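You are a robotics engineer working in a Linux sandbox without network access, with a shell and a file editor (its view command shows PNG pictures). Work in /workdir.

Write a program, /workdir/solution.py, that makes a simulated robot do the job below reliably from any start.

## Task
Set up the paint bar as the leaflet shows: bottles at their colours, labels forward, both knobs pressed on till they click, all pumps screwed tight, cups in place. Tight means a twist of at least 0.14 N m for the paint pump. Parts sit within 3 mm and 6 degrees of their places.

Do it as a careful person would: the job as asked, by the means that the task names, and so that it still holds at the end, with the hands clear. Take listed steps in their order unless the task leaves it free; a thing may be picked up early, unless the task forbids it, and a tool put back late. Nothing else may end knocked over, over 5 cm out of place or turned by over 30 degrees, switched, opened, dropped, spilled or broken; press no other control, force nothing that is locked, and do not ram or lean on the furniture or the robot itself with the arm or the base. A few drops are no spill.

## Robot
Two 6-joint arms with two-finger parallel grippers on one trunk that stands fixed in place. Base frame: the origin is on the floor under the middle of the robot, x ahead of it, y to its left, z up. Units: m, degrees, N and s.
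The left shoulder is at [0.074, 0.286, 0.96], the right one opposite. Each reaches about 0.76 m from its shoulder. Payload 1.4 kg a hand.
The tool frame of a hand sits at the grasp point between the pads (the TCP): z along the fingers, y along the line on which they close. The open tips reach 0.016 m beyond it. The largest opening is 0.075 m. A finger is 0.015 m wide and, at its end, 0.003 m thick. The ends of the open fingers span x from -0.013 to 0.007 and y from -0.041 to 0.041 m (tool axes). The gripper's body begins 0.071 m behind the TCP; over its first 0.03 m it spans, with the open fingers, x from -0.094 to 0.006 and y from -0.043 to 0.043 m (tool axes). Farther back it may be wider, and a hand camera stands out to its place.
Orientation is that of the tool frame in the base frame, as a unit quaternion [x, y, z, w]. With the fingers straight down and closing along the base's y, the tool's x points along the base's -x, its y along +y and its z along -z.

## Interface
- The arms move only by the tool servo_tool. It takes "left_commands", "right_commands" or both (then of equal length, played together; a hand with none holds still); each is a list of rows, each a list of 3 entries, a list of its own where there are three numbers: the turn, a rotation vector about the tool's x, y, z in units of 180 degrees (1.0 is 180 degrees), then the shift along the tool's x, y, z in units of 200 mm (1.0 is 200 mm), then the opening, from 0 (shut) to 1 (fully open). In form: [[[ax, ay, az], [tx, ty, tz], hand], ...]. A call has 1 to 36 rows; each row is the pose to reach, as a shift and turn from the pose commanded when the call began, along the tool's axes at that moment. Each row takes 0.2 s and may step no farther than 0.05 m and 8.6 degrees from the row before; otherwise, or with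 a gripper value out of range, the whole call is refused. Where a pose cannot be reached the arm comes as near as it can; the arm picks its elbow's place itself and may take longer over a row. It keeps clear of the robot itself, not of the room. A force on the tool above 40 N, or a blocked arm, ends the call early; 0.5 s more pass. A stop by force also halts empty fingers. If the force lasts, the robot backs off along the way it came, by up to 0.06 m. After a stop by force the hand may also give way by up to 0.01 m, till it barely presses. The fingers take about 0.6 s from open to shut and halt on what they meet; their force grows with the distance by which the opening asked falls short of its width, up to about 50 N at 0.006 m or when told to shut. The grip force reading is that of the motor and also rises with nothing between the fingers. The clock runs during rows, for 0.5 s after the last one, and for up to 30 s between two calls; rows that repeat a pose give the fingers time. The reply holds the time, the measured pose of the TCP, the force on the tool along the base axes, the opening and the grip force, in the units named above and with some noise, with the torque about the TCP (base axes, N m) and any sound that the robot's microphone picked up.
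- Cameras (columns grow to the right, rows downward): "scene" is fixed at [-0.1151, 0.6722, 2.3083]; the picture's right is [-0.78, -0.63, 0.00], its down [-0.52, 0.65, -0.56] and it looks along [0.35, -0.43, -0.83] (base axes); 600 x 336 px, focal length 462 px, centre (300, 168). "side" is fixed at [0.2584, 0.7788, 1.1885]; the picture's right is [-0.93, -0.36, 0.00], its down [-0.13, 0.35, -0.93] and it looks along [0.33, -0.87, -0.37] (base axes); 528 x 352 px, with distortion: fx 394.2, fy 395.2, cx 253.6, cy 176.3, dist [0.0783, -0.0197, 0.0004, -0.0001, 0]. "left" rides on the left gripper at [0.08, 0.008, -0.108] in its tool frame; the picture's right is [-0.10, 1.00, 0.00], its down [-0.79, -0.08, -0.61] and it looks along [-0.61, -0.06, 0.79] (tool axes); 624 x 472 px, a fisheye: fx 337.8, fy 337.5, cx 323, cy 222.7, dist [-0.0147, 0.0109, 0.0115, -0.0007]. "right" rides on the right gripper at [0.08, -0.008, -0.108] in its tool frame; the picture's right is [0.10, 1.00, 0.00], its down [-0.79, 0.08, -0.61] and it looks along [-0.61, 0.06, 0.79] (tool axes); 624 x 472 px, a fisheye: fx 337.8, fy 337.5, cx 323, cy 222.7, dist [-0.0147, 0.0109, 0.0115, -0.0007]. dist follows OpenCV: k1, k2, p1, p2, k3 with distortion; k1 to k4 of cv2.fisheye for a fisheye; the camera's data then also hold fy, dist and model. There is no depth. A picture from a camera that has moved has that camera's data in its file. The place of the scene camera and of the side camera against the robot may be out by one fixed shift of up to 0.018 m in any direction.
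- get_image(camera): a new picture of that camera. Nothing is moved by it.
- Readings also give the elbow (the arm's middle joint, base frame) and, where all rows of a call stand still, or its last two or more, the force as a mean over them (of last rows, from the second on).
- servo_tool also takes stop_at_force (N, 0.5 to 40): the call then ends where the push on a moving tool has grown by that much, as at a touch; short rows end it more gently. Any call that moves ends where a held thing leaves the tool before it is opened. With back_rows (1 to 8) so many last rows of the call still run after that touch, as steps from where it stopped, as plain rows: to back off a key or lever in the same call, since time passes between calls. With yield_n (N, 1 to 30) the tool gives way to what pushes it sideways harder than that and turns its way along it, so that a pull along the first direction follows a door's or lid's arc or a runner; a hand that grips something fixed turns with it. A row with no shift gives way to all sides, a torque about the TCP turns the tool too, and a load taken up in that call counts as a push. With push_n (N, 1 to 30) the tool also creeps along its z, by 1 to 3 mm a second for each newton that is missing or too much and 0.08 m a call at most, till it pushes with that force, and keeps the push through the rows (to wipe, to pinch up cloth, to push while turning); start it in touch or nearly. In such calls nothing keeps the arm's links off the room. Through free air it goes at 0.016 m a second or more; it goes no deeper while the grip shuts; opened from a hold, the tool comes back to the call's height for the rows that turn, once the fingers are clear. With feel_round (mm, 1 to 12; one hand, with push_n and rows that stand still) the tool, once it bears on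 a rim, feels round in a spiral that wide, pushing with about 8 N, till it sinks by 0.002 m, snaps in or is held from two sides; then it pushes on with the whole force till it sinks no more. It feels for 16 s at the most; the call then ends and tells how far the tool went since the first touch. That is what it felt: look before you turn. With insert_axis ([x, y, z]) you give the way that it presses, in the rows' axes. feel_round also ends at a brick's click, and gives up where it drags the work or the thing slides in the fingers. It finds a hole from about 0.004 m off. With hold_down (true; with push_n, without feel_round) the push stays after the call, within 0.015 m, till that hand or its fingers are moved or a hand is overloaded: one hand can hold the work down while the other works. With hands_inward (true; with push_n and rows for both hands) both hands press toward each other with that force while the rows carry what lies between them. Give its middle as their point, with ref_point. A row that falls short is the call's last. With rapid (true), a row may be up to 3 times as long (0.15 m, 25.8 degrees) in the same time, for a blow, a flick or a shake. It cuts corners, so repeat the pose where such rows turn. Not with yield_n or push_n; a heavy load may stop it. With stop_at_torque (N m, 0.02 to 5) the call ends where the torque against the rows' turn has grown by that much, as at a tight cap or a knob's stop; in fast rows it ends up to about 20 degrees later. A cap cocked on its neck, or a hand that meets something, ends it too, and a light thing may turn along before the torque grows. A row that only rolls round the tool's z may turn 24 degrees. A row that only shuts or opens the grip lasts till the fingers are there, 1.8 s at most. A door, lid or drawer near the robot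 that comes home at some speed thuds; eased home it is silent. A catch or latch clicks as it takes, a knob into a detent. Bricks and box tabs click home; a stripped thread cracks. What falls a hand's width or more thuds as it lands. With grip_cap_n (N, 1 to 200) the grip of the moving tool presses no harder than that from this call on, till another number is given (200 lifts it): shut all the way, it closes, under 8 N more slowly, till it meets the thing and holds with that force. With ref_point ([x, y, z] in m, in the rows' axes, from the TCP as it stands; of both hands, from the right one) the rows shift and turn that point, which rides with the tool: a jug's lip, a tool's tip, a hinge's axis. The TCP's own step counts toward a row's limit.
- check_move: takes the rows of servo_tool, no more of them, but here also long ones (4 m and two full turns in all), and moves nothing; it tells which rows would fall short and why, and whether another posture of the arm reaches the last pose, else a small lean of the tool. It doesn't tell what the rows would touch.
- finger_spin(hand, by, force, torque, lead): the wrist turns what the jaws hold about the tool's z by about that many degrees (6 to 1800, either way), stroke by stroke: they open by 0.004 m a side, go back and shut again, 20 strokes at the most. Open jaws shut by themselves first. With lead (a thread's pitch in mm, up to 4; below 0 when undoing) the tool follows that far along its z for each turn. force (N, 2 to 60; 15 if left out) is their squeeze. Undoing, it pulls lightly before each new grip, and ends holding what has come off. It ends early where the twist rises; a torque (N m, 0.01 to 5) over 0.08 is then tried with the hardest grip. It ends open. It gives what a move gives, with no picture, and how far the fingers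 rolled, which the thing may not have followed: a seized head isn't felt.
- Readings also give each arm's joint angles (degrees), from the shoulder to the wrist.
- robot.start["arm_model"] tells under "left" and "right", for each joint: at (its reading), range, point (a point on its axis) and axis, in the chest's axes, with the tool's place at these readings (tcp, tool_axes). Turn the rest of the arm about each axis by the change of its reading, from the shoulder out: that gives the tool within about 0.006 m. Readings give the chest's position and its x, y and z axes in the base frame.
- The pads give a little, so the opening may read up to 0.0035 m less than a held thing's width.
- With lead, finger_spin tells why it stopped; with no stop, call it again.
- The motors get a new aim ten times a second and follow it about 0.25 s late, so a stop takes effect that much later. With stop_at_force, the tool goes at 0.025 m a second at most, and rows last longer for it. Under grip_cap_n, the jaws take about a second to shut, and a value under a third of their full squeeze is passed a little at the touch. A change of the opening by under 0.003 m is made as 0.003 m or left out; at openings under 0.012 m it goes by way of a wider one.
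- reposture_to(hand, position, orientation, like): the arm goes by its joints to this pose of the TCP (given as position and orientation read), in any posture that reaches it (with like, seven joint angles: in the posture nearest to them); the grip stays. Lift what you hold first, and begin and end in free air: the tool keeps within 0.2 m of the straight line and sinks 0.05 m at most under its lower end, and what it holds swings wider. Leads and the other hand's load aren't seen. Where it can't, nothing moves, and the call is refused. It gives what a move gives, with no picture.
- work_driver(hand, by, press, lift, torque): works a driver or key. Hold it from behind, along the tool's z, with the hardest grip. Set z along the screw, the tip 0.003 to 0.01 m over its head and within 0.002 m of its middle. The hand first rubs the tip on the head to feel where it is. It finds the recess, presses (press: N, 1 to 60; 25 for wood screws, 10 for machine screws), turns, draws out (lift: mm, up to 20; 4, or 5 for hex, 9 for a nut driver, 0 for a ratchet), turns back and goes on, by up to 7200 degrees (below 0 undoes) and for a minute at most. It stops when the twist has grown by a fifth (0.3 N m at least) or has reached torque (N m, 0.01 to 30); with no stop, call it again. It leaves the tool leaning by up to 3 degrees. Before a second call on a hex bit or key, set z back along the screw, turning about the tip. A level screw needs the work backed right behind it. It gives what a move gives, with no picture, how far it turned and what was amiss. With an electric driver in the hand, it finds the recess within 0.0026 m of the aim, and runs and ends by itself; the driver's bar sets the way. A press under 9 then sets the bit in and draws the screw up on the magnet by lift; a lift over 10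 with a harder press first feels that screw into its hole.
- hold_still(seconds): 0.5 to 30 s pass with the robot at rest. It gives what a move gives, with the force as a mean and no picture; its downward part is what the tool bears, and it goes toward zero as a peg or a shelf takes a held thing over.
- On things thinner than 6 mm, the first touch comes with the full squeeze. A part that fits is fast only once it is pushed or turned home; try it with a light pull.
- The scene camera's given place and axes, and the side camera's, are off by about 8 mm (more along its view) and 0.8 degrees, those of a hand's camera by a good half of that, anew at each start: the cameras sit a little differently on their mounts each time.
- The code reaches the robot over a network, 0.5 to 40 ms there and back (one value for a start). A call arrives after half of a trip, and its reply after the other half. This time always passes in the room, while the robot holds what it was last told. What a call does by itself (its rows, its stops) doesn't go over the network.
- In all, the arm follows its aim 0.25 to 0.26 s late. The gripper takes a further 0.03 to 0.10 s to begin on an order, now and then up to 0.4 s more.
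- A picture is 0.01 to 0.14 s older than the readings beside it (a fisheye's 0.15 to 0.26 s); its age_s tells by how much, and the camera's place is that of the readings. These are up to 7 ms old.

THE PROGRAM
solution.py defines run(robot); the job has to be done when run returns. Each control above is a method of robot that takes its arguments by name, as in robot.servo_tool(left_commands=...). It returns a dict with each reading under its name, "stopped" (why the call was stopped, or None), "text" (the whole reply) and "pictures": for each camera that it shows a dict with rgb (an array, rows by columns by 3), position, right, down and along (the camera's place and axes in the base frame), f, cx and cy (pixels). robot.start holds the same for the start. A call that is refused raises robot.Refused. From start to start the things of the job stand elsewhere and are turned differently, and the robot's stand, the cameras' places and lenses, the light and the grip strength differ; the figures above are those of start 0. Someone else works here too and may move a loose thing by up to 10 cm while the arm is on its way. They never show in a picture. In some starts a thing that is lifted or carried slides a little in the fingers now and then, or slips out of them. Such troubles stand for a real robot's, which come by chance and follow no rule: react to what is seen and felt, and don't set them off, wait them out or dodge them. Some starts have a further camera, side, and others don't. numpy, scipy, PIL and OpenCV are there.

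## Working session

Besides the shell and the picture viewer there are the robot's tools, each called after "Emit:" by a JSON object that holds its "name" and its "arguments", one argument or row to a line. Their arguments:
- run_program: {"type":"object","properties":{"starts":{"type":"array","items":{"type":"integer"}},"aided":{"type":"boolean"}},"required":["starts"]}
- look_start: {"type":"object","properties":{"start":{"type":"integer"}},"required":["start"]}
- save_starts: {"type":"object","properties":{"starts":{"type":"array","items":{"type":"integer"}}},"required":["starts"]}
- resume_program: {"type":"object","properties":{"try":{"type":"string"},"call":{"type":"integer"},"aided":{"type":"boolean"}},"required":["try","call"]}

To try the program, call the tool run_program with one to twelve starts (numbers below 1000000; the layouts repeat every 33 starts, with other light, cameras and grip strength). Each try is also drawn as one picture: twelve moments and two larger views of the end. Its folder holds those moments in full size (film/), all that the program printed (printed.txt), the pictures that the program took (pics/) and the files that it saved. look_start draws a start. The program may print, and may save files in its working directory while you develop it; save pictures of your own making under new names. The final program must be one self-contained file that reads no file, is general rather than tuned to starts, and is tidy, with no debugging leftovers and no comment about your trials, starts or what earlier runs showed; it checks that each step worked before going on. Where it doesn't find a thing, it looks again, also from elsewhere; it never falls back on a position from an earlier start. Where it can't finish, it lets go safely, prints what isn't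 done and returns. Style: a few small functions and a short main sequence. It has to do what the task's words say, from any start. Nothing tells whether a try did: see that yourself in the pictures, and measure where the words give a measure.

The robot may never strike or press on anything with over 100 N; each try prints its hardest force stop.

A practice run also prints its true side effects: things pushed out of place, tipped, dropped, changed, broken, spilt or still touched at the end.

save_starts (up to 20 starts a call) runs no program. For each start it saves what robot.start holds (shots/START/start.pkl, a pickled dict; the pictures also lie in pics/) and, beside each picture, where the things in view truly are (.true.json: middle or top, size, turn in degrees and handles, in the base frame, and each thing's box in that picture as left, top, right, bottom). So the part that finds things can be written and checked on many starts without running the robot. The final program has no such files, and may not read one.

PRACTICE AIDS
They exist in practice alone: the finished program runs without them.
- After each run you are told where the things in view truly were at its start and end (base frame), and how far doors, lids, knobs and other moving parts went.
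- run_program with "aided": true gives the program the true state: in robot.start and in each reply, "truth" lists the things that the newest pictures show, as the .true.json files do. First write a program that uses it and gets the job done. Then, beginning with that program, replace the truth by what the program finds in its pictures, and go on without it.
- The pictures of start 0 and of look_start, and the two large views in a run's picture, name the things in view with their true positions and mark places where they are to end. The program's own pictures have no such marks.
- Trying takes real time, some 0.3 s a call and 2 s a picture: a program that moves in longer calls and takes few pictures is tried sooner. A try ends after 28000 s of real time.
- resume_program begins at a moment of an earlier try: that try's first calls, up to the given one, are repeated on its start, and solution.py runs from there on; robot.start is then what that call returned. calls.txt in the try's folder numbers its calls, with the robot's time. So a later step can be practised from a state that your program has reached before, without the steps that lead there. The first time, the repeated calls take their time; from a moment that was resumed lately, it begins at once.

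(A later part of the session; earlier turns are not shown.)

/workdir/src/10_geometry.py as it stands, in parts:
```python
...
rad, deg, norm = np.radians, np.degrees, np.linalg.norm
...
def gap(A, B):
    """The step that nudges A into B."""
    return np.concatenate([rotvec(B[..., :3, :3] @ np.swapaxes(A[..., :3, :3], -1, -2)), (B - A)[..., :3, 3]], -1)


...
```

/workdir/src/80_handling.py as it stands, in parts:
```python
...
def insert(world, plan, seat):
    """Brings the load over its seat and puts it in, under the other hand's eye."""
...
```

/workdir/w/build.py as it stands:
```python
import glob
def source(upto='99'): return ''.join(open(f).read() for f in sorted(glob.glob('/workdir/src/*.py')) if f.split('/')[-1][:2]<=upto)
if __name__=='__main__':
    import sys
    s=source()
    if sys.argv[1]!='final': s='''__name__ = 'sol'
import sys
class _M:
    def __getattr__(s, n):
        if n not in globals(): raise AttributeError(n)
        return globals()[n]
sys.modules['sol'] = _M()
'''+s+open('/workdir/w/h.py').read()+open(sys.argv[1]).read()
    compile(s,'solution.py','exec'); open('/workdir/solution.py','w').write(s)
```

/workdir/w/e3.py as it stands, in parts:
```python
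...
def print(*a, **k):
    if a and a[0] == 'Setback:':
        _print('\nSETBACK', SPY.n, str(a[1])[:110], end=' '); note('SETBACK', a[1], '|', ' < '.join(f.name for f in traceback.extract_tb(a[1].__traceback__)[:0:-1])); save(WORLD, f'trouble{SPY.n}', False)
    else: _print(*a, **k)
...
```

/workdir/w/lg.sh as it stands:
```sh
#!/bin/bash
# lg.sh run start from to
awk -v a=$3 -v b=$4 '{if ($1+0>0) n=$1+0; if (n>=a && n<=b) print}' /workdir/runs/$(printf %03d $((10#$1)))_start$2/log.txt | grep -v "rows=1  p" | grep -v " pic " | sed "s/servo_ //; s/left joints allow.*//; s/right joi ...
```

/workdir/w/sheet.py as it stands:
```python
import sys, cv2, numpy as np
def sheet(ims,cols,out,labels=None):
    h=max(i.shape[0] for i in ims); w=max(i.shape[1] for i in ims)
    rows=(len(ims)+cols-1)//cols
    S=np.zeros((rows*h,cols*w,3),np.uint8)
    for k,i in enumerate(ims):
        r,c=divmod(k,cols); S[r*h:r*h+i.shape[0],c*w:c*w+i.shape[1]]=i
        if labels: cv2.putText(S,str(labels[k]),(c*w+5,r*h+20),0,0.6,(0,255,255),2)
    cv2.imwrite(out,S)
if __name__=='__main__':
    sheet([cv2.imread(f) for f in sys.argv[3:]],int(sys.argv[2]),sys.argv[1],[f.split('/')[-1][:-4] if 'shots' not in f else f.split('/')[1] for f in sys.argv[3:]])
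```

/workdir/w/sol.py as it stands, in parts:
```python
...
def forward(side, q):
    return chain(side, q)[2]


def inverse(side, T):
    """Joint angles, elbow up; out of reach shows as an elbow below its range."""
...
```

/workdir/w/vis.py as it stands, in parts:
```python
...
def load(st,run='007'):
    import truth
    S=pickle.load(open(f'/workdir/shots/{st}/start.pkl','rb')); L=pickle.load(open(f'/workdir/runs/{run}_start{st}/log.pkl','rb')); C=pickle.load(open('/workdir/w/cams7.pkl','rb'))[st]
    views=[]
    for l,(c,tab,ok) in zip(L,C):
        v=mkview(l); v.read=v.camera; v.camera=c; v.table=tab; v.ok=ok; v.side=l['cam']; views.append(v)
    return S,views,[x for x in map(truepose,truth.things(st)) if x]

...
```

```bash
cd /workdir && cat w/sv.py | head -40; W=260 bash w/lg.sh 016 4 52 80
```

```text
# sv.py run start calls... : overlay of belief on looks ; call:name crops round a thing
from vis import *
def getview(run,st,n):
    v=View.__new__(View); v.rgb,v.free,v.dist,v.focal,v.middle,v.table,v.camera,things,state,scr,v.tool,v.width=pickle.load(open(f'/workdir/runs/{int(run):03d}_start{st}/v_{n}.pkl','rb'))
    v.screens=[(Balls(*b),np.eye(4)) for b in scr]; v.things=things; v.before=pickle.loads(state); return v
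def show(v,name=None,scale=1.5,half=80):
    S=[(KINDS[n].shape,T) for n,T in v.things if 'tray' not in n and n!='leaflet']
    if name: scale=450/(2*half)
    im=draw(v,[(s,T,(0,255,0)) for s,T in S],scale,S+v.screens)
    if name:
        c=min((apply(T,KINDS[n].shape.centre) for n,T in v.things if n==name),key=lambda p:norm(v.pixels(p)-(312,200))+300*norm(p-v.camera[:3,3])); c=(v.pixels(c)*scale).astype(int); h=225
        im=cv2.copyMakeBorder(im,h,h,h,h,0); c=np.clip(c,0,[im.shape[1]-2*h,im.shape[0]-2*h]); im=im[c[1]:c[1]+2*h,c[0]:c[0]+2*h]
    return im
if __name__=='__main__':
    ims=[]; run,st=sys.argv[1:3]; labels=[]
    for a in sys.argv[3:]:
        if '/' in a: run,st=a.split('/'); continue
        n,*r=a.split(':'); ims.append(show(getview(run,st,n),r[0] if r else None,1.1,int(r[1]) if len(r)>1 else 80)); labels.append(f'{st}.{n}')
    sheet(ims,3 if ims[0].shape[1]==450 else 2,'/workdir/w/a.png',labels)
# missing []
# [survey] call 52 t=50 cpu=26
53 t=75.9 l rows=1 {'grip_cap_n': 200} p=[ 265.1 470.3 1029.5] F=[-0.3, 0.7, -0.8] w=42.0 
54 t=80.3 l rows=19 p=[603.7 110.8 992.4] F=[0.1, 1.2, -0.5] w=42.0 err=[ 2.4 -2.5 1.3] 0.4 
55 t=82.4 l rows=8 p=[581. -6.1 830.8] F=[-0.1, 1.3, -0.3] w=42.0 err=[ 2.3 -2.5 3.5] 1.1 
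# look 57 l bas 0.55/304(4)
58 t=84.5 l rows=3 p=[589.4 -6.9 810.6] F=[-0.9, 0.3, -0.4] w=42.0 err=[-0.7 0.1 -2.1] 0.1 
59 t=85.5 l rows=2 p=[593.6 -5.8 819. ] F=[-1.7, 1.2, 0.7] w=42.0 err=[ 2.6 -0.5 6.5] 0.3 
# look 61 l bas 0.55/258(3)
62 t=87.5 l rows=3 p=[603.5 -6.5 792.6] F=[-1.3, 1.7, 0.0] w=42.0 err=[ 0.7 -1. -3.6] 0.4 
63 t=88.7 l rows=3 p=[605. -7. 805.5] F=[-0.5, 0.2, -0.3] w=42.0 err=[ 2.2 -1.6 9.4] 0.6 
64 t=89.6 l rows=1 {'grip_cap_n': 200} p=[605.9 -7.9 805.9] F=[0.8, -0.9, 0.1] w=16.0 
65 t=90.6 l rows=7 p=[612.7 -8.8 822.5] F=[-0.2, 1.0, 0.1] w=0.0 stopped in row 3 (left hand): the held thing left the tool; the comman err=[ 7.7 -5.7 -11.2] 2.0 
66 t=91.9 l rows=4 p=[614.5 -10.8 808.1] F=[0.5, -0.8, 1.4] w=0.0 err=[ 1.4 -1.6 1.2] 0.6 
67 t=94.3 l rows=9 p=[612.1 -10.3 804.2] F=[-1.1, 0.7, 3.3] w=0.0 err=[-0.6 -0.6 -2.5] 0.4 P[-0. -0. -6.]
68 t=95.2 l rows=1 {'grip_cap_n': 200} p=[610.1 -19.1 805.8] F=[-0.5, -2.3, 3.9] w=41.5 
69 t=96.7 l rows=5 p=[575.6 -9.9 815.8] F=[0.4, -0.6, 0.1] w=41.6 err=[-12.7 8.3 -23.5] 4.5 
# SETBACK the left arm was stopped in row 3 (left hand): the held thing left the tool; the commanded pose is now the measured one | take_stop < play < follow < _f < glide < settle < carry_base < place_base < install
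# [trouble69] call 69 t=97 cpu=26
70 t=98.7 l rows=7 p=[616.3 56.5 957.6] F=[1.3, -0.9, 0.6] w=41.6 err=[-1.1 1.2 -7.5] 1.6 
71 t=103.4 l rows=21 p=[ 264.9 471.9 1033.4] F=[0.4, 0.3, 1.3] w=41.6 err=[-1.9 -1.7 3.4] 1.0 
72 t=104.4 l rows=1 {'grip_cap_n': 200} p=[ 263.9 471.4 1033.1] F=[0.1, 0.0, -0.3] w=74.6 
73 t=106.3 l rows=7 p=[ 332.5 311.1 1001.7] F=[0.8, -0.3, -0.5] w=74.6 err=[ 0.1 -3. 5.9] 1.1 
76 t=108.6 l rows=5 p=[ 348.9 238.4 1005.8] F=[-1.2, -0.4, -1.1] w=74.6 err=[ 2.3 -0.4 1.4] 0.3 
79 t=111.1 l rows=6 p=[ 259.2 132.7 1016.7] F=[0.5, 0.5, 1.6] w=74.6 err=[ 1.7 0.1 -0.8] 0.3 
```

```bash
cd /workdir && W=230 bash w/lg.sh 016 4 487 1180 | grep "^#" | grep -v "^# look" | cut -c1-230
```

```text
# done knob true [-142. 32. 141.] yaw 150 tilt 0 z [0.866, 0.896] | mine [-143.4 30.2 140.9] yaw 0.0 tilt 0.1
# [knob5] call 487 t=622 cpu=54
# take knob right cost 3.7 tilt 12 w 29 signs [0.6 0. ]
# width 29.5 knob true [-142. 32. 141.] yaw 150 tilt 0 z [0.866, 0.896] | mine [292.9 10. 22.1] yaw -143.4 tilt 91.9
# take knob right cost 3.8 tilt 10 w 29 signs [0.6 0. ]
# width 29.3 knob true [-142. 32. 141.] yaw 150 tilt 0 z [0.866, 0.896] | mine [313.8 39.5 24.1] yaw -83.6 tilt 91.8
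# take knob right cost 4.1 tilt 1 w 29 signs [0.6 0. ]
# width 29.3 knob true [-142. 32. 141.] yaw 150 tilt 0 z [0.866, 0.896] | mine [275.9 125.1 23.3] yaw -47.3 tilt 90.4
# take knob right cost 3.4 tilt 16 w 18 signs [0.6 0. ]
# width 16.6 knob true [-142. 32. 141.] yaw 150 tilt 0 z [0.866, 0.896] | mine [482.8 31.6 21.5] yaw 166.2 tilt 91.2
# peck [0. 0.] sunk -1.8
# peck [1.4 0.7] sunk -1.9
# peck [-1.4 -0.7] sunk -1.7
# peck [-0.7 1.4] sunk -1.9
# peck [ 0.7 -1.4] sunk -1.7
# peck [1.9 2.3] sunk -1.8
# peck [-1.9 -2.3] sunk -1.4
# peck [-2.3 1.9] sunk -1.8
# peck [ 2.3 -1.9] sunk -1.3
# peck [0. 0.] sunk -2.1
# peck [1.4 0.7] sunk -2.3
# peck [-1.4 -0.7] sunk -1.9
# peck [-0.7 1.4] sunk -2.0
# peck [ 0.7 -1.4] sunk -1.9
# peck [1.9 2.3] sunk -1.9
# peck [-1.9 -2.3] sunk -1.7
# peck [-2.3 1.9] sunk -1.9
# peck [ 2.3 -1.9] sunk -1.6
# peck [0. 0.] sunk -1.9
# peck [1.4 0.7] sunk -1.7
# peck [-1.4 -0.7] sunk -1.5
# peck [-0.7 1.4] sunk -1.3
# peck [ 0.7 -1.4] sunk -1.4
# peck [1.9 2.3] sunk -1.5
# peck [-1.9 -2.3] sunk -1.4
# peck [-2.3 1.9] sunk -1.6
# peck [ 2.3 -1.9] sunk -1.2
# SETBACK the knob does not sit in its seat | insert < install
# [trouble759] call 759 t=926 cpu=66
# missing []
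# take knob right cost 2.5 tilt 29 w 18 signs [ 0.6 -0. ]
# width 17.0 knob true [-143. 32. 141.] yaw 150 tilt 0 z [0.866, 0.896] | mine [496.3 -14. 17.5] yaw -32.7 tilt 88.6
# peck [0. 0.] sunk -2.2
# peck [1.4 0.7] sunk -1.8
# peck [-1.4 -0.7] sunk -2.5
# peck [-0.7 1.4] sunk -2.3
# peck [ 0.7 -1.4] sunk -2.3
# peck [1.9 2.3] sunk -1.8
# peck [-1.9 -2.3] sunk -2.5
# peck [-2.3 1.9] sunk -2.5
# peck [ 2.3 -1.9] sunk -2.2
# SETBACK the knob is the wrong way round | line_up < lower_in < insert < install
# [trouble899] call 899 t=1095 cpu=74
# missing []
# take knob right cost 6.8 tilt 2 w 18 signs [4. 0.6]
# width 16.8 knob true [-143. 32. 141.] yaw 150 tilt 0 z [0.866, 0.896] | mine [498.4 73.5 14.1] yaw -103.9 tilt 91.5
# peck [0. 0.] sunk -0.6
# peck [1.4 0.7] sunk -0.2
# peck [-1.4 -0.7] sunk -0.2
# peck [-0.7 1.4] sunk 0.1
# peck [ 0.7 -1.4] sunk 7.0
# sits 2.9 knob true [-143. 32. 141.] yaw 150 tilt 0 z [0.866, 0.896] | mine [142.1 31.3 144.2] yaw 170.8 tilt 1.1
# SETBACK the right arm cannot reach | follow < _f < glide < let_go < insert < install
# [trouble1032] call 1032 t=1248 cpu=82
# missing []
# take knob left cost 1.4 tilt 46 w 18 signs [ 4.5 -4.1]
# width 16.8 knob true [-143. 31. 141.] yaw 150 tilt 0 z [0.866, 0.896] | mine [143.5 31. 147.2] yaw 171.0 tilt 1.4
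# peck [0. 0.] sunk 3.4
# peck [1.4 0.7] sunk 2.0
# peck [-1.4 -0.7] sunk 1.8
# peck [-0.7 1.4] sunk 1.7
# peck [ 0.7 -1.4] sunk 8.5
# sits 0.4 knob true [-143. 31. 141.] yaw 150 tilt 0 z [0.866, 0.896] | mine [143.2 31.1 141.8] yaw 170.0 tilt 0.6
# sits 0.3
# press 8 [-0.3 -0.2 -0.7] [ 1. -0.1 11.5] None
# press 14 [-0.7 -0.4 -1.6] [-0.8 -0.3 13.4] None
# press 20 [-1.6 -0.5 -2.4] [-0.3 0.3 18.3] None
# press 25 [-3.5 -1.2 -5.2] [ 0.3 0. 25. ] snap
# done knob true [-143. 31. 141.] yaw 150 tilt 0 z [0.866, 0.896] | mine [143.9 29.6 140.5] yaw 170.0 tilt 1.1
# [knob6] call 1177 t=1426 cpu=91
# take pump right cost 3.1 tilt 4 w 6 signs [ 12.3 9. -3.6 -11. ]
```

```bash
cd /workdir && W=230 bash w/lg.sh 016 4 1180 2320 | grep "^#" | grep -v "^# look" | grep -v "^# turned" | cut -c1-200
```

```text
# take pump right cost 3.1 tilt 4 w 6 signs [ 12.3 9. -3.6 -11. ]
# width 4.7 pump true [325. 78. 29.] yaw 87 tilt 90 z [0.747, 0.79] | mine [325.2 81.1 29.1] yaw 87.3 tilt 90.0
# take pump right cost 1.9 tilt 29 w 33 signs [ 12.7 9.4 -3.2 -10.7]
# width 32.1 pump true [245. 37. 29.] yaw 30 tilt 90 z [0.744, 0.795] | mine [245.7 37.6 29.1] yaw 29.3 tilt 88.8
# take pump right cost 1.7 tilt 39 w 33 signs [ 15.6 12. -3.5 -11.9]
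# width 31.5 pump true [246. 173. 28.] yaw 0 tilt 90 z [0.747, 0.79] | mine [244.8 173.5 26.8] yaw -0.8 tilt 88.8
# take pump right cost 1.9 tilt 29 w 33 signs [ 16.9 15.5 -1.4 -12.7]
# width 31.5 pump true [233. 128. 29.] yaw -2 tilt 90 z [0.747, 0.791] | mine [232.3 128.6 27.6] yaw -0.7 tilt 89.5
# SETBACK there is no way to seat the pump | fetch < install
# [trouble1280] call 1280 t=1529 cpu=103
# missing []
# take pump left cost 2.9 tilt 50 w 33 signs [ 19. 0.3 -13.6 -18.5]
# width 31.3 pump true [277. 17. 25.] yaw -45 tilt 89 z [0.743, 0.787] | mine [277.9 18.6 23.6] yaw -48.3 tilt 87.9
# peck [0. 0.] sunk 9.2
# sits -0.1 pump true [-97. 36. 109.] yaw 164 tilt 0 z [0.777, 0.92] | mine [-96.5 35.7 108.3] yaw 68.9 tilt 0.3
# sits 0.3
# stroke left 16 w 32.2 14.5 pump true [-99. 36. 109.] yaw 164 tilt 1 z [0.777, 0.92] | mine [-97.4 35.6 108.2] yaw 70.0 tilt 0.1
# stroke left 19 w 32.2 16.0 pump true [-98. 26. 107.] yaw 15 tilt 0 z [0.776, 0.919] | mine [-98.3 25. 106.6] yaw -80.0 tilt 0.1
# stroke left 18 w 32.2 14.7 pump true [-101. 36. 106.] yaw -165 tilt 1 z [0.774, 0.918] | mine [-100.2 36.4 105. ] yaw 100.0 tilt 0.1
# stroke left 20 w 32.2 17.0 pump true [-96. 26. 104.] yaw 26 tilt 0 z [0.773, 0.916] | mine [-97.3 25.3 103.5] yaw -70.0 tilt 0.1
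# stroke left 18 w 32.2 14.2 pump true [-101. 36. 103.] yaw -164 tilt 0 z [0.771, 0.915] | mine [-100.2 36.4 102. ] yaw 100.0 tilt 0.1
# done pump true [-97. 36. 102.] yaw 163 tilt 0 z [0.771, 0.914] | mine [-97.2 36.2 101.7] yaw 70.0 tilt 0.1
# [pump7] call 1492 t=1832 cpu=116
# take pump right cost 2.7 tilt 26 w 12 signs [9.8 4.2 3.5 1.6]
# width 11.3 pump true [406. -14. 29.] yaw -122 tilt 90 z [0.748, 0.791] | mine [405.7 -12.4 31.5] yaw -122.4 tilt 90.3
# take pump right cost 2.1 tilt 1 w 12 signs [10.1 4.7 3.9 2. ]
# width 11.2 pump true [302. 16. 30.] yaw 69 tilt 90 z [0.748, 0.792] | mine [302.7 16.6 28.4] yaw 68.8 tilt 89.3
# take pump right cost 3.1 tilt 40 w 33 signs [10.6 5.2 4.5 2.6]
# width 32.0 pump true [266. 38. 33.] yaw -1 tilt 90 z [0.75, 0.795] | mine [266.8 38.4 31.2] yaw -0.2 tilt 89.5
# SETBACK the right arm was stopped in row 7 (right hand): the arm was blocked; the commanded pose is now the measured one | take_stop < play < follow < _f < glide < settle < line_up < lower_in < inse
# [trouble1588] call 1588 t=1954 cpu=125
# missing []
# take pump right cost 3.1 tilt 40 w 33 signs [13.4 10.9 8.5 3.3]
# width 31.5 pump true [247. 183. 28.] yaw 2 tilt 90 z [0.746, 0.79] | mine [247.1 182.9 27. ] yaw 0.3 tilt 88.5
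# peck [0. 0.] sunk 0.8
# peck [1.4 0.7] sunk 0.2
# peck [-1.4 -0.7] sunk 0.7
# peck [-0.7 1.4] sunk 0.3
# peck [ 0.7 -1.4] sunk 0.5
# peck [1.9 2.3] sunk 0.4
# peck [-1.9 -2.3] sunk 0.4
# peck [-2.3 1.9] sunk -0.2
# peck [ 2.3 -1.9] sunk 9.1
# sits -0.1 pump true [-38. 35. 109.] yaw -126 tilt 0 z [0.777, 0.92] | mine [-36.9 36.2 108.4] yaw 129.9 tilt 0.4
# sits -0.1
# stroke left 23 w 31.6 15.4 pump true [-38. 34. 109.] yaw -126 tilt 0 z [0.777, 0.92] | mine [-36.8 35.4 108.6] yaw 130.0 tilt 0.0
# stroke left 22 w 31.5 15.8 pump true [-32. 26. 107.] yaw 14 tilt 0 z [0.775, 0.918] | mine [-32. 25.2 106.6] yaw -80.0 tilt 0.0
# stroke left 17 w 32.2 15.8 pump true [-31. 36. 105.] yaw 164 tilt 0 z [0.773, 0.917] | mine [-30.9 36.1 104.9] yaw 70.0 tilt 0.0
# stroke left 21 w 31.6 13.8 pump true [-33. 25. 104.] yaw 5 tilt 0 z [0.772, 0.915] | mine [-32.9 25.1 103.6] yaw -90.0 tilt 0.1
# done pump true [-37. 34. 102.] yaw -128 tilt 0 z [0.771, 0.914] | mine [-37.8 33.7 102.6] yaw 150.0 tilt 0.1
# [pump8] call 1847 t=2300 cpu=139
# take pump right cost 3.0 tilt 43 w 6 signs [ 22.5 13. -8.4 -15.5]
# width 4.9 pump true [411. 130. 26.] yaw 178 tilt 91 z [0.744, 0.789] | mine [411.7 131. 26.8] yaw -179.3 tilt 91.1
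# take pump right cost 6.8 tilt 19 w 33 signs [ 22.5 13. -8.6 -16.2]
# width 32.2 pump true [491. 72. 24.] yaw -180 tilt 90 z [0.742, 0.785] | mine [492.6 72.3 23. ] yaw 179.2 tilt 89.0
# peck [0. 0.] sunk -2.1
# peck [1.4 0.7] sunk -1.7
# peck [-1.4 -0.7] sunk -2.3
# peck [-0.7 1.4] sunk -1.6
# peck [ 0.7 -1.4] sunk -1.8
# peck [1.9 2.3] sunk -1.6
# peck [-1.9 -2.3] sunk -2.3
# peck [-2.3 1.9] sunk -2.0
# peck [ 2.3 -1.9] sunk -1.4
# peck [0. 0.] sunk 7.7
# sits -0.3 pump true [ 28. 32. 109.] yaw -106 tilt 0 z [0.777, 0.92] | mine [ 28. 34.3 108. ] yaw 150.4 tilt 0.8
# sits 0.2
# stroke left 17 w 32.2 15.9 pump true [ 29. 32. 109.] yaw -106 tilt 1 z [0.777, 0.921] | mine [ 27.6 33.5 108.7] yaw 150.0 tilt 0.2
# SETBACK the left arm was stopped in row 5 (left hand): the arm was blocked; the commanded pose is now the measured one | take_stop < play < follow < _f < travel < park < reach_for < turn_once < scre
# [trouble2015] call 2015 t=2497 cpu=149
# missing []
# SETBACK the fingers missed the pump | shut < turn_once < screw_on < install
# [trouble2084] call 2084 t=2578 cpu=152
# SETBACK the left arm was stopped in row 4 (left hand): the force on the tool passed its limit at 52 N (the readings are from after the stop); the commanded pose is now the measured one | take_stop <
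# [trouble2087] call 2087 t=2581 cpu=152
# missing []
# stroke right 12 w 32.5 11.8 pump true [ 38. 29. 107.] yaw 68 tilt 1 z [0.775, 0.919] | mine [ 40.2 24.6 105. ] yaw -0.0 tilt 0.4
# stroke right 13 w 31.9 5.1 pump true [ 27. 29. 106.] yaw -52 tilt 1 z [0.774, 0.918] | mine [ 29.2 23.2 104.8] yaw -170.1 tilt 0.6
# stroke right 11 w 31.6 14.9 pump true [ 30. 37. 105.] yaw -165 tilt 1 z [0.773, 0.917] | mine [ 33.2 29.3 104.3] yaw 109.8 tilt 0.7
# stroke right 11 w 32.2 11.8 pump true [ 38. 33. 104.] yaw 95 tilt 0 z [0.773, 0.916] | mine [ 40.9 24.3 103.7] yaw -0.3 tilt 0.8
# SETBACK the fingers missed the pump | shut < turn_once < screw_on < install
# [trouble2229] call 2229 t=2775 cpu=159
# missing []
# stroke left 8 w 32.2 14.7 pump true [ 27. 34. 103.] yaw -86 tilt 2 z [0.771, 0.916] | mine [ 33.9 23.2 104.2] yaw -90.5 tilt 1.0
# done pump true [ 28. 32. 103.] yaw -103 tilt 0 z [0.771, 0.914] | mine [ 33.9 23.2 104.2] yaw -90.5 tilt 1.0
# [pump9] call 2301 t=2861 cpu=162
# SETBACK there is no way to take the pump | fetch < install
# [trouble2306] call 2306 t=2872 cpu=163
```

```bash
cd /workdir && python - <<'E'
import sys; sys.path.insert(0,'w')
E
grep -n "^# look" runs/016_start4/log.txt | awk '$3>=487 && $3<=620' | cut -c1-150 | head -40
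```

```text
(no output)
```

```bash
cd /workdir && W=250 bash w/lg.sh 016 4 1575 1590 | cut -c1-250; echo; W=250 bash w/lg.sh 016 4 2008 2022 | grep -v turned| cut -c1-250; echo;  W=250 bash w/lg.sh 016 4 2070 2092 | cut -c1-250
```

```text
# look 1575 l bas 0.51/102(1) pum 0.53/71(1) whi 0.95/13(1) kno 0.76/30(5) pum 0.61/68(2)
1576 t=1942.0 r rows=2 p=[ 444.6 60.4 1008.5] F=[0.1, 0.9, 0.2] w=32.0 stops so far: 6 err=[-0.5 0.3 -3.3] 0.4 
# look 1578 r bas 0.52/38(0) pum 0.45/44(0) pla 0.62/58(1) kno 0.77/25(3)
# look 1580 l bas 0.50/103(1) pum 0.51/72(2) whi 0.93/13(1) kno 0.77/30(4) pum 0.60/68(2)
1581 t=1945.2 r rows=2 p=[ 443.9 56.8 1010.1] F=[0.5, 0.6, 0.1] w=32.0 stops so far: 6 err=[-1.5 -3. -1.6] 0.8 
1582 t=1946.1 r rows=2 p=[ 445.7 61.5 1009.2] F=[-0.5, 0.1, -0.3] w=32.0 stops so far: 6 err=[ 0.2 1.9 -2.5] 0.4 
# look 1584 r bas 0.53/37(0) pum 0.40/44!(0) pla 0.62/60(0) kno 0.71/23(0)
# look 1586 l bas 0.52/103(0) pum 0.52/70(2) whi 0.93/13(1) kno 0.76/30(4) pum 0.59/68(1)
1587 t=1951.7 r rows=15 p=[460.3 56.6 995.2] F=[2.1, -1.8, 12.0] w=31.9 stops so far: 6 err=[15.8 -4.3 80.2] 15.1 
1588 t=1954.1 r rows=7 p=[460. 52. 998.9] F=[0.5, -1.5, 2.0] w=31.7 stopped in row 7 (right hand): the arm was blocked; the commanded pose stops so far: 7 err=[14.5 -7.9 83.9] 17.1 
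# SETBACK the right arm was stopped in row 7 (right hand): the arm was blocked; the commanded pose is now the measured one | take_stop < play < follow < _f < glide < settle < line_up < lower_in < insert < install
# [trouble1588] call 1588 t=1954 cpu=125
1589 t=1957.3 l rows=13 p=[ 267.8 475. 1035.7] F=[0.6, -0.1, 0.1] w=75.0 stops so far: 7 err=[1. 1.4 5.7] 1.2 

2008 t=2485.0 l rows=9 p=[439.2 -38.6 924.4] F=[-1.0, 0.4, 0.4] w=32.2 stops so far: 7 err=[-1.1 2. -1.7] 0.7 P[-0. -0. -2.]
2009 t=2487.3 l rows=9 p=[441.1 -38.6 922.4] F=[-0.7, 0.1, 0.4] w=32.2 stops so far: 7 err=[-1.3 0.8 -1.9] 0.5 P[-0. -0. -2.]
2010 t=2489.7 l rows=9 p=[443.9 -38.5 919.3] F=[-1.4, -0.4, -0.6] w=32.2 stops so far: 7 err=[-0.6 0.4 -1.7] 0.6 P[-0. -0. -2.]
2011 t=2492.0 l rows=9 p=[446.5 -38.9 916.5] F=[-1.2, 0.2, 0.4] w=32.2 stops so far: 7 err=[ 0.4 0.3 -0.3] 0.3 P[-0. -0. -2.]
2012 t=2492.9 l rows=2 p=[446.9 -38.6 917.9] F=[-2.5, 1.0, 0.0] w=32.2 stops so far: 7 err=[0.4 0.3 1.4] 0.2 P[0. 0. 0.]
2013 t=2493.9 l rows=1 {'grip_cap_n': 200} p=[446.6 -38.4 918.8] F=[-1.7, 0.7, -0.9] w=47.3 stops so far: 7
2014 t=2495.2 l rows=4 p=[508.3 -51.4 986.9] F=[-6.2, 5.5, -1.4] w=47.6 stops so far: 7 err=[ 52.1 -28.6 32.3] 16.2 
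2015 t=2497.2 l rows=26 p=[557.7 6.6 988.9] F=[-1.8, 0.8, -1.2] w=47.3 stopped in row 5 (left hand): the arm was blocked; the commanded pose stops so far: 8 err=[ 290.9 -467. -41.1] 134.4 
# SETBACK the left arm was stopped in row 5 (left hand): the arm was blocked; the commanded pose is now the measured one | take_stop < play < follow < _f < travel < park < reach_for < turn_once < screw_on < install
# [trouble2015] call 2015 t=2497 cpu=149
2016 t=2502.5 l rows=24 p=[ 266.3 482.1 1046.3] F=[1.6, 0.2, 1.1] w=47.3 stops so far: 8 err=[-0.5 8.5 16.3] 2.8 
2017 t=2503.5 r rows=2 p=[ 265.4 -472.7 1030.5] F=[-0.9, -0.2, -0.4] w=50.1 stops so far: 8 err=[-1.4 0.9 0.5] 0.4 
2018 t=2504.4 l rows=2 p=[ 256.1 467.7 1031.7] F=[0.8, -0.1, -0.4] w=47.3 stops so far: 8 err=[-10.7 -5.9 1.7] 2.6 
2019 t=2505.3 l rows=1 {'grip_cap_n': 200} p=[ 255.7 467.4 1031.6] F=[0.4, 0.6, -0.2] w=75.0 stops so far: 8
2020 t=2506.9 l rows=5 p=[300.3 367.6 993.4] F=[1.3, -0.5, 0.1] w=75.0 stops so far: 8 err=[-2.9 -1.3 1. ] 0.4 

2070 t=2556.7 r rows=4 p=[ 264.4 -471.7 1029.7] F=[-0.9, 0.7, -1.6] w=75.0 stops so far: 8 err=[-2.4 1.9 -0.3] 0.5 
# missing []
2071 t=2559.6 l rows=1 {'grip_cap_n': 200} p=[ 265.7 473.5 1032.7] F=[0.4, 0.6, -0.5] w=47.1 stops so far: 8
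2072 t=2562.6 l rows=12 p=[ 485.1 255.4 1111.7] F=[-0.9, 0.5, -1.3] w=47.1 stops so far: 8 err=[ 1.1 -0.7 2.3] 0.8 
2073 t=2565.7 l rows=13 p=[444.9 -61.3 957.9] F=[0.0, 0.8, 1.0] w=47.1 stops so far: 8 err=[ 17.7 -11.9 8.5] 5.7 
# look 2075 l pum 0.46/61(8) blu 0.42/43(3) red 0.46/13(1) yel 0.55/13(2) whi 0.70/13(2) pla 0.56/70(3) kno 0.42/17!(3) kno 0.81/18(2) pum 0.58/72(5) pum 0.46/66(1)
2076 t=2568.2 l rows=4 p=[446.3 -71.6 957.4] F=[-0.6, 2.6, 8.4] w=47.2 stops so far: 8 err=[ 17.5 -15.3 26. ] 7.7 
2077 t=2569.5 l rows=4 p=[435.7 -62.3 951.9] F=[4.8, -3.8, 12.5] w=46.3 stops so far: 8 err=[ 7.3 -5.6 20.5] 5.4 
# look 2079 l pum 0.55/60(8) blu 0.15/46!(1) red 0.17/13!(0) yel 0.26/13!(1) whi 0.12/13!(0) pla 0.10/72!(1) kno 0.24/17!(5) kno 0.06/21!(1) pum 0.17/72!(1) pum 0.12/52!(2)
2080 t=2571.9 l rows=4 p=[431.9 -55.6 948.6] F=[4.9, -3.4, 17.0] w=46.1 stops so far: 8 err=[ 6. -6. 38.3] 6.5 
2081 t=2573.2 l rows=4 p=[431. -55.8 941. ] F=[4.6, -3.8, 27.4] w=46.1 stops so far: 8 err=[ 3.7 -7.7 30.8] 6.0 
2082 t=2576.2 l rows=1 {'grip_cap_n': 18} p=[417.1 -41.2 934.7] F=[3.9, -3.1, 27.4] w=0.0 stops so far: 8
2083 t=2577.1 l rows=1 {'grip_cap_n': 200} p=[406.8 -26.6 932.6] F=[2.6, 0.0, 28.0] w=46.5 stops so far: 8
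2084 t=2578.2 l rows=6 p=[401. -26.1 935. ] F=[3.4, -2.1, 25.4] w=47.1 stops so far: 8 err=[ 2.2 8.5 -36.1] 1.7 
# SETBACK the fingers missed the pump | shut < turn_once < screw_on < install
# [trouble2084] call 2084 t=2578 cpu=152
2085 t=2579.1 l rows=3 p=[401.3 -26. 938.8] F=[4.8, -2.6, 23.8] w=47.1 stops so far: 8 err=[ 15.3 -13.8 -36. ] 0.4 
2086 t=2579.8 l rows=20 p=[401.3 -25.6 939.2] F=[5.8, -3.1, 23.5] w=47.1 stops so far: 8 err=[ 134.5 -499.2 -90.8] 21.9 
2087 t=2581.1 l rows=20 p=[387.5 25.3 890.1] F=[1.4, -0.9, 0.2] w=46.5 stopped in row 4 (left hand): the force on the tool passed its limit a stops so far: 9, the hardest at 52 N err=[ 120.7 -448.3 -139.9] 15.5 
# SETBACK the left arm was stopped in row 4 (left hand): the force on the tool passed its limit at 52 N (the readings are from after the stop); the commanded pose is now the measured one | take_stop < play < follow < _f < travel < park < survey < sur
# [trouble2087] call 2087 t=2581 cpu=152
2088 t=2582.3 l rows=3 p=[377.2 33.2 930.9] F=[0.2, -0.6, 0.7] w=46.5 stops so far: 9, the hardest at 52 N err=[ 5.6 -4.9 1. ] 2.1 
2089 t=2586.5 l rows=18 p=[ 271.5 488.1 1056.1] F=[0.5, 0.7, 0.5] w=46.5 stops so far: 9, the hardest at 52 N err=[ 4.7 14.5 26.1] 3.9 
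2090 t=2587.4 l rows=2 p=[ 252.8 464.7 1029.7] F=[1.5, 0.2, 1.0] w=46.5 stops so far: 9, the hardest at 52 N err=[-14. -8.9 -0.3] 3.3 
2091 t=2588.3 l rows=1 {'grip_cap_n': 200} p=[ 252.8 464.7 1029.6] F=[-0.2, 0.3, 0.2] w=74.6 stops so far: 9, the hardest at 52 N
2092 t=2589.9 l rows=5 p=[295.1 381.1 997.5] F=[0.4, 0.5, 0.7] w=74.6 stops so far: 9, the hardest at 52 N err=[-3.1 -3.9 1.1] 0.8 
```

```bash
cd /workdir && cat w/vis.py | head -40; sed -n '2010,2018p' runs/016_start4/calls.txt | cut -c1-400; python - <<'E'
import sys; sys.path.insert(0,'w')
from vis import *
FR=pickle.load(open('runs/016_start4/fr.pkl','rb'))
print(len(FR))
np.set_printoptions(suppress=True,precision=1,linewidth=160)
for k,e in enumerate(FR[1:]):
    side,rows,T,stopped,F,M,ctx=e
    if 'aim' in ctx:
        q=inverse(side,T); g=gap(forward(side,ctx['aim']),T)
        if norm(g[3:])>0.014 and ctx['push'] is None and len(rows)<30: print(k,side,len(rows),'p',1e3*T[:3,3],'aim',deg(ctx['aim']),'q',deg(q),F,(stopped or '')[20:60])
E
```

```text
import sys,pickle,os
os.environ.setdefault('OMP_NUM_THREADS','1')
sys.path.insert(0,'/workdir/w')
import build; exec(build.source())
from sheet import sheet
np.set_printoptions(suppress=True,linewidth=170,precision=2)
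def picpose(p): return pose(np.array([p['right'],p['down'],p['along']]).T,p['position'])
def toolpose(r,s): return pose(Rotation.from_quat(r[s+'_orientation']).as_matrix(),r[s+'_position'])
def draw(view,items,scale=2,others=(),im=None):
    if im is None: im=cv2.resize(view.rgb[...,::-1],None,fx=scale,fy=scale,interpolation=cv2.INTER_CUBIC)
    for shape,T,col in items:
        px,n,pa,_=view.outline(shape,T,[o for o in others if o[1] is not T])
        for p,d in zip(px,n):
            t=d[::-1]*[1,-1]*1.2; a,b=(((p+k*t+0.5)*scale-0.5)*16 for k in(1,-1))
            cv2.line(im,tuple(a.astype(int).tolist()),tuple(b.astype(int).tolist()),col,1,cv2.LINE_AA,4)
    return im
def tablecolour(rgb):
    x=rgb.reshape(-1,3)[::7].astype(float)+1; c=np.log(x); a=c[:,0]-c[:,1]; b=c[:,2]-c[:,1]
    g=np.log(rgb[395:465,260:360].reshape(-1,3).mean(0)+1); a0,b0=g[0]-g[1],g[2]-g[1]
    m=(abs(a-a0+0.11)<0.06)&(abs(b-b0+0.03)<0.08)&(x[:,1]>70)
    return np.median(x[m],0)
def truepose(t):
    n=t['name']; y=rad(t['yaw']); c=t['centre']
    if 'base' in n: return BASE,at(c[0],c[1],0.74,y)
    if 'bottle' in n and t['tilt']==0: return BOTTLES[n.split()[0]],at(c[0],c[1],c[2]-0.068,y)
    if 'rail' in n: return RAIL,at(c[0],c[1],c[2]-0.008,y)
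    if 'plate' in n: return PLATE,at(c[0],c[1],c[2]-0.004,y)
    if 'cup' in n: return CUP,at(c[0],c[1],c[2]-0.016,y)
def skew(v): return np.cross(np.eye(3),v)
def camdoubt(v,T,a=0.05,d=0.012):
    G=np.eye(6); G[3:,:3]=-skew(T[:3,3]-v.camera[:3,3]); return G@np.diag([a]*3+[d]*3)**2@G.T+np.diag([0.01]*3+[0.002]*3)**2
def mkview(l):
    s=l['cam']; v=View(l['pic'],l['r'][s+'_width'],inv(toolpose(l['r'],s))@picpose(l['pic'])); v.camera=picpose(l['pic']); v.table=tablecolour(v.rgb); return v
def refine(make,p0,obs,fixed=(),it=4,sig=2.0,prior=None):
    """obs: list of [view,T,others]; shape parameters (mm) with every view's pose free"""
    names=[k for k in p0 if k not in fixed]; p=dict(p0)
    for _ in range(it):
        S=make(**p); A=np.eye(len(names))/sig**2; b=np.array([p0[k]-p[k] for k in names])/sig**2; rs=[]
        Ss=[make(**{**p,k:p[k]+1e-3}) for k in names]
        for o in obs:
2010 2489.7 s servo_tool
2011 2492.0 s servo_tool
2012 2492.9 s servo_tool
2013 2493.9 s servo_tool
2014 2495.2 s servo_tool
2015 2497.2 s servo_tool
2016 2502.5 s servo_tool
2017 2503.5 s servo_tool
2018 2504.4 s servo_tool
2097
46 left 7 p [612.7  -8.8 822.5] aim [-31.5  67.   39.6  37.7 -16.1 -28.4] q [-31.7  68.7  39.7  34.1 -16.5 -28.6] [-0.2, 1.0, 0.1] ft hand): the held thing left the tool; 
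50 left 5 p [575.6  -9.9 815.8] aim [-33.5  60.2  52.8  28.9 -16.4 -29.9] q [-33.4  61.6  53.3  31.3 -16.2 -29.9] [0.4, -0.6, 0.1] 
105 left 5 p [405.5  -0.9 806. ] aim [-45.2  33.3 103.4  12.6 -20.6 -39.4] q [-45.1  34.3 104.5  13.4 -20.6 -39.6] [1.1, -0.8, -0.4] 
196 left 7 p [705.5 354.7 912.9] aim [  1.5  46.9  74.6  -8.3 -15.2  -8. ] q [  1.5  47.8  74.8  -6.3 -15.2  -7.8] [-0.5, -0.6, -2.2] ft hand): the arm was blocked; the comma
198 left 5 p [698.5 354.1 980.2] aim [  1.6  41.4  69.2   2.5 -15.2  -7.6] q [  1.5  42.2  68.8   5.3 -14.9  -7.6] [-0.1, -0.3, -3.4] ft hand): the arm was blocked; the comma
1271 right 15 p [460.3  56.6 995.2] aim [  60.2   49.6   70.9   48.5   49.8 -107.5] q [  59.8   46.    67.8   46.4   61.9 -107.2] [2.1, -1.8, 12.0] 
1272 right 7 p [460.   52.  998.9] aim [  60.    49.6   70.9   48.4   49.8 -107.5] q [  59.7   44.9   70.9   43.    64.6 -109.4] [0.5, -1.5, 2.0] ght hand): the arm was blocked; the comm
1276 right 21 p [ 546.4 -144.3  899.4] aim [ 29.3  30.6  97.    8.1  32.9 -25.9] q [ 29.5  32.6  95.7   9.5  32.1 -25.1] [0.8, 0.2, -0.4] 
1615 left 11 p [442.3 -77.4 960.1] aim [-48.1  52.   36.4  81.3 -25.5 -86.1] q [-48.2  52.1  35.3  76.2 -25.8 -86.3] [-0.1, -0.1, -0.6] 
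1631 left 4 p [508.3 -51.4 986.9] aim [-36.   53.   33.1  83.7  24.1  85. ] q [-35.3  50.9  34.4  68.2  23.9  84.3] [-6.2, 5.5, -1.4] 
1632 left 26 p [557.7   6.6 988.9] aim [37.   2.3 90.  79.6 -0.4 17. ] q [-29.   51.6  33.   66.3  19.8  80. ] [-1.8, 0.8, -1.2] ft hand): the arm was blocked; the comma
1633 left 24 p [ 266.3  482.1 1046.3] aim [37.   2.3 90.  79.6 -0.4 17. ] q [36.8  3.8 84.8 83.  -3.2 17.3] [1.6, 0.2, 1.1] 
1674 left 13 p [444.9 -61.3 957.9] aim [-43.9  51.1  37.4  81.2 -15.6 -82.1] q [-43.6  50.1  38.4  75.4 -16.  -82. ] [0.0, 0.8, 1.0] 
1676 left 4 p [446.3 -71.6 957.4] aim [-44.4  53.7  36.6  80.1 -15.9 -82.1] q [-44.4  51.6  36.1  75.1 -16.3 -81.9] [-0.6, 2.6, 8.4] 
1677 left 4 p [435.7 -62.3 951.9] aim [-44.5  53.7  36.7  80.1 -15.9 -82.1] q [-44.6  49.8  40.   76.1 -16.7 -83.9] [4.8, -3.8, 12.5] 
1679 left 4 p [431.9 -55.6 948.6] aim [-44.1  47.   53.9  68.  -15.9 -81.9] q [-44.2  41.9  55.4  65.4 -16.2 -82.9] [4.9, -3.4, 17.0] 
1680 left 4 p [431.  -55.8 941. ] aim [-43.9  47.   53.9  68.  -15.9 -81.9] q [-44.1  41.9  57.   64.  -15.7 -82.1] [4.6, -3.8, 27.4] 
1683 left 6 p [401.  -26.1 935. ] aim [-45.2  43.9  44.9  83.  -16.4 -82.7] q [-44.2  42.4  55.6  75.2 -16.  -82.1] [3.4, -2.1, 25.4] 
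1684 left 3 p [401.3 -26.  938.8] aim [-44.3  37.8  54.4  81.2 -16.  -82.2] q [-44.2  42.   55.5  75.3 -16.  -82.2] [4.8, -2.6, 23.8] 
1685 left 20 p [401.3 -25.6 939.2] aim [37.   2.3 90.  79.6 -0.4 17. ] q [-44.1  41.6  56.2  74.8 -16.  -82.1] [5.8, -3.1, 23.5] 
1686 left 20 p [387.5  25.3 890.1] aim [37.   2.3 90.  79.6 -0.4 17. ] q [-40.1  44.4  62.6  77.  -14.6 -74.1] [1.4, -0.9, 0.2] ft hand): the force on the tool passed i
1688 left 18 p [ 271.5  488.1 1056.1] aim [37.   2.3 90.  79.6 -0.4 17. ] q [37.   4.1 82.2 83.1 -3.3 17.2] [0.5, 0.7, 0.5] 
1689 left 2 p [ 252.8  464.7 1029.7] aim [37.   2.3 90.  79.6 -0.4 17. ] q [37.1  1.7 91.  82.6 -0.7 17.2] [1.5, 0.2, 1.0] 
1793 left 8 p [438.2 -64.5 952.4] aim [-44.   50.1  40.1  79.2 -15.1 -83.2] q [-44.2  50.1  39.5  75.6 -15.5 -83.5] [-1.4, 2.9, 0.2] 
1795 left 3 p [430.3 -53.4 947.8] aim [-43.6  49.3  45.8  74.3 -15.2 -83.5] q [-43.7  48.2  43.4  75.9 -14.8 -83.9] [1.5, -3.0, 5.5] 
1796 left 3 p [430.1 -53.1 945.4] aim [-43.4  49.3  45.8  74.3 -15.2 -83.5] q [-43.6  46.9  46.5  73.6 -14.6 -83.7] [0.2, -3.0, 11.9] 
1798 left 4 p [431.4 -50.9 945.7] aim [-43.1  45.7  57.   65.8 -16.1 -83.2] q [-43.4  41.1  57.2  64.8 -14.9 -83.3] [-0.5, -2.2, 18.6] 
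1799 left 4 p [431.4 -50.6 940. ] aim [-43.1  45.7  57.   65.7 -16.1 -83.2] q [-43.4  42.5  55.8  65.9 -14.8 -82.9] [-2.6, -2.7, 25.8] 
1802 left 4 p [430.5 -49.4 942.9] aim [-44.5  43.4  45.5  75.9 -15.5 -83.9] q [-44.1  47.3  46.2  74.4 -17.2 -84.3] [-0.1, -1.8, 13.7] 
1803 left 15 p [ 604.5  278.4 1090.2] aim [ -3.5  27.   52.2  53.8 -19.  -75.1] q [ -6.9  34.8  44.1  60.9 -28.9 -70.7] [-1.0, 0.5, -0.4] 
```

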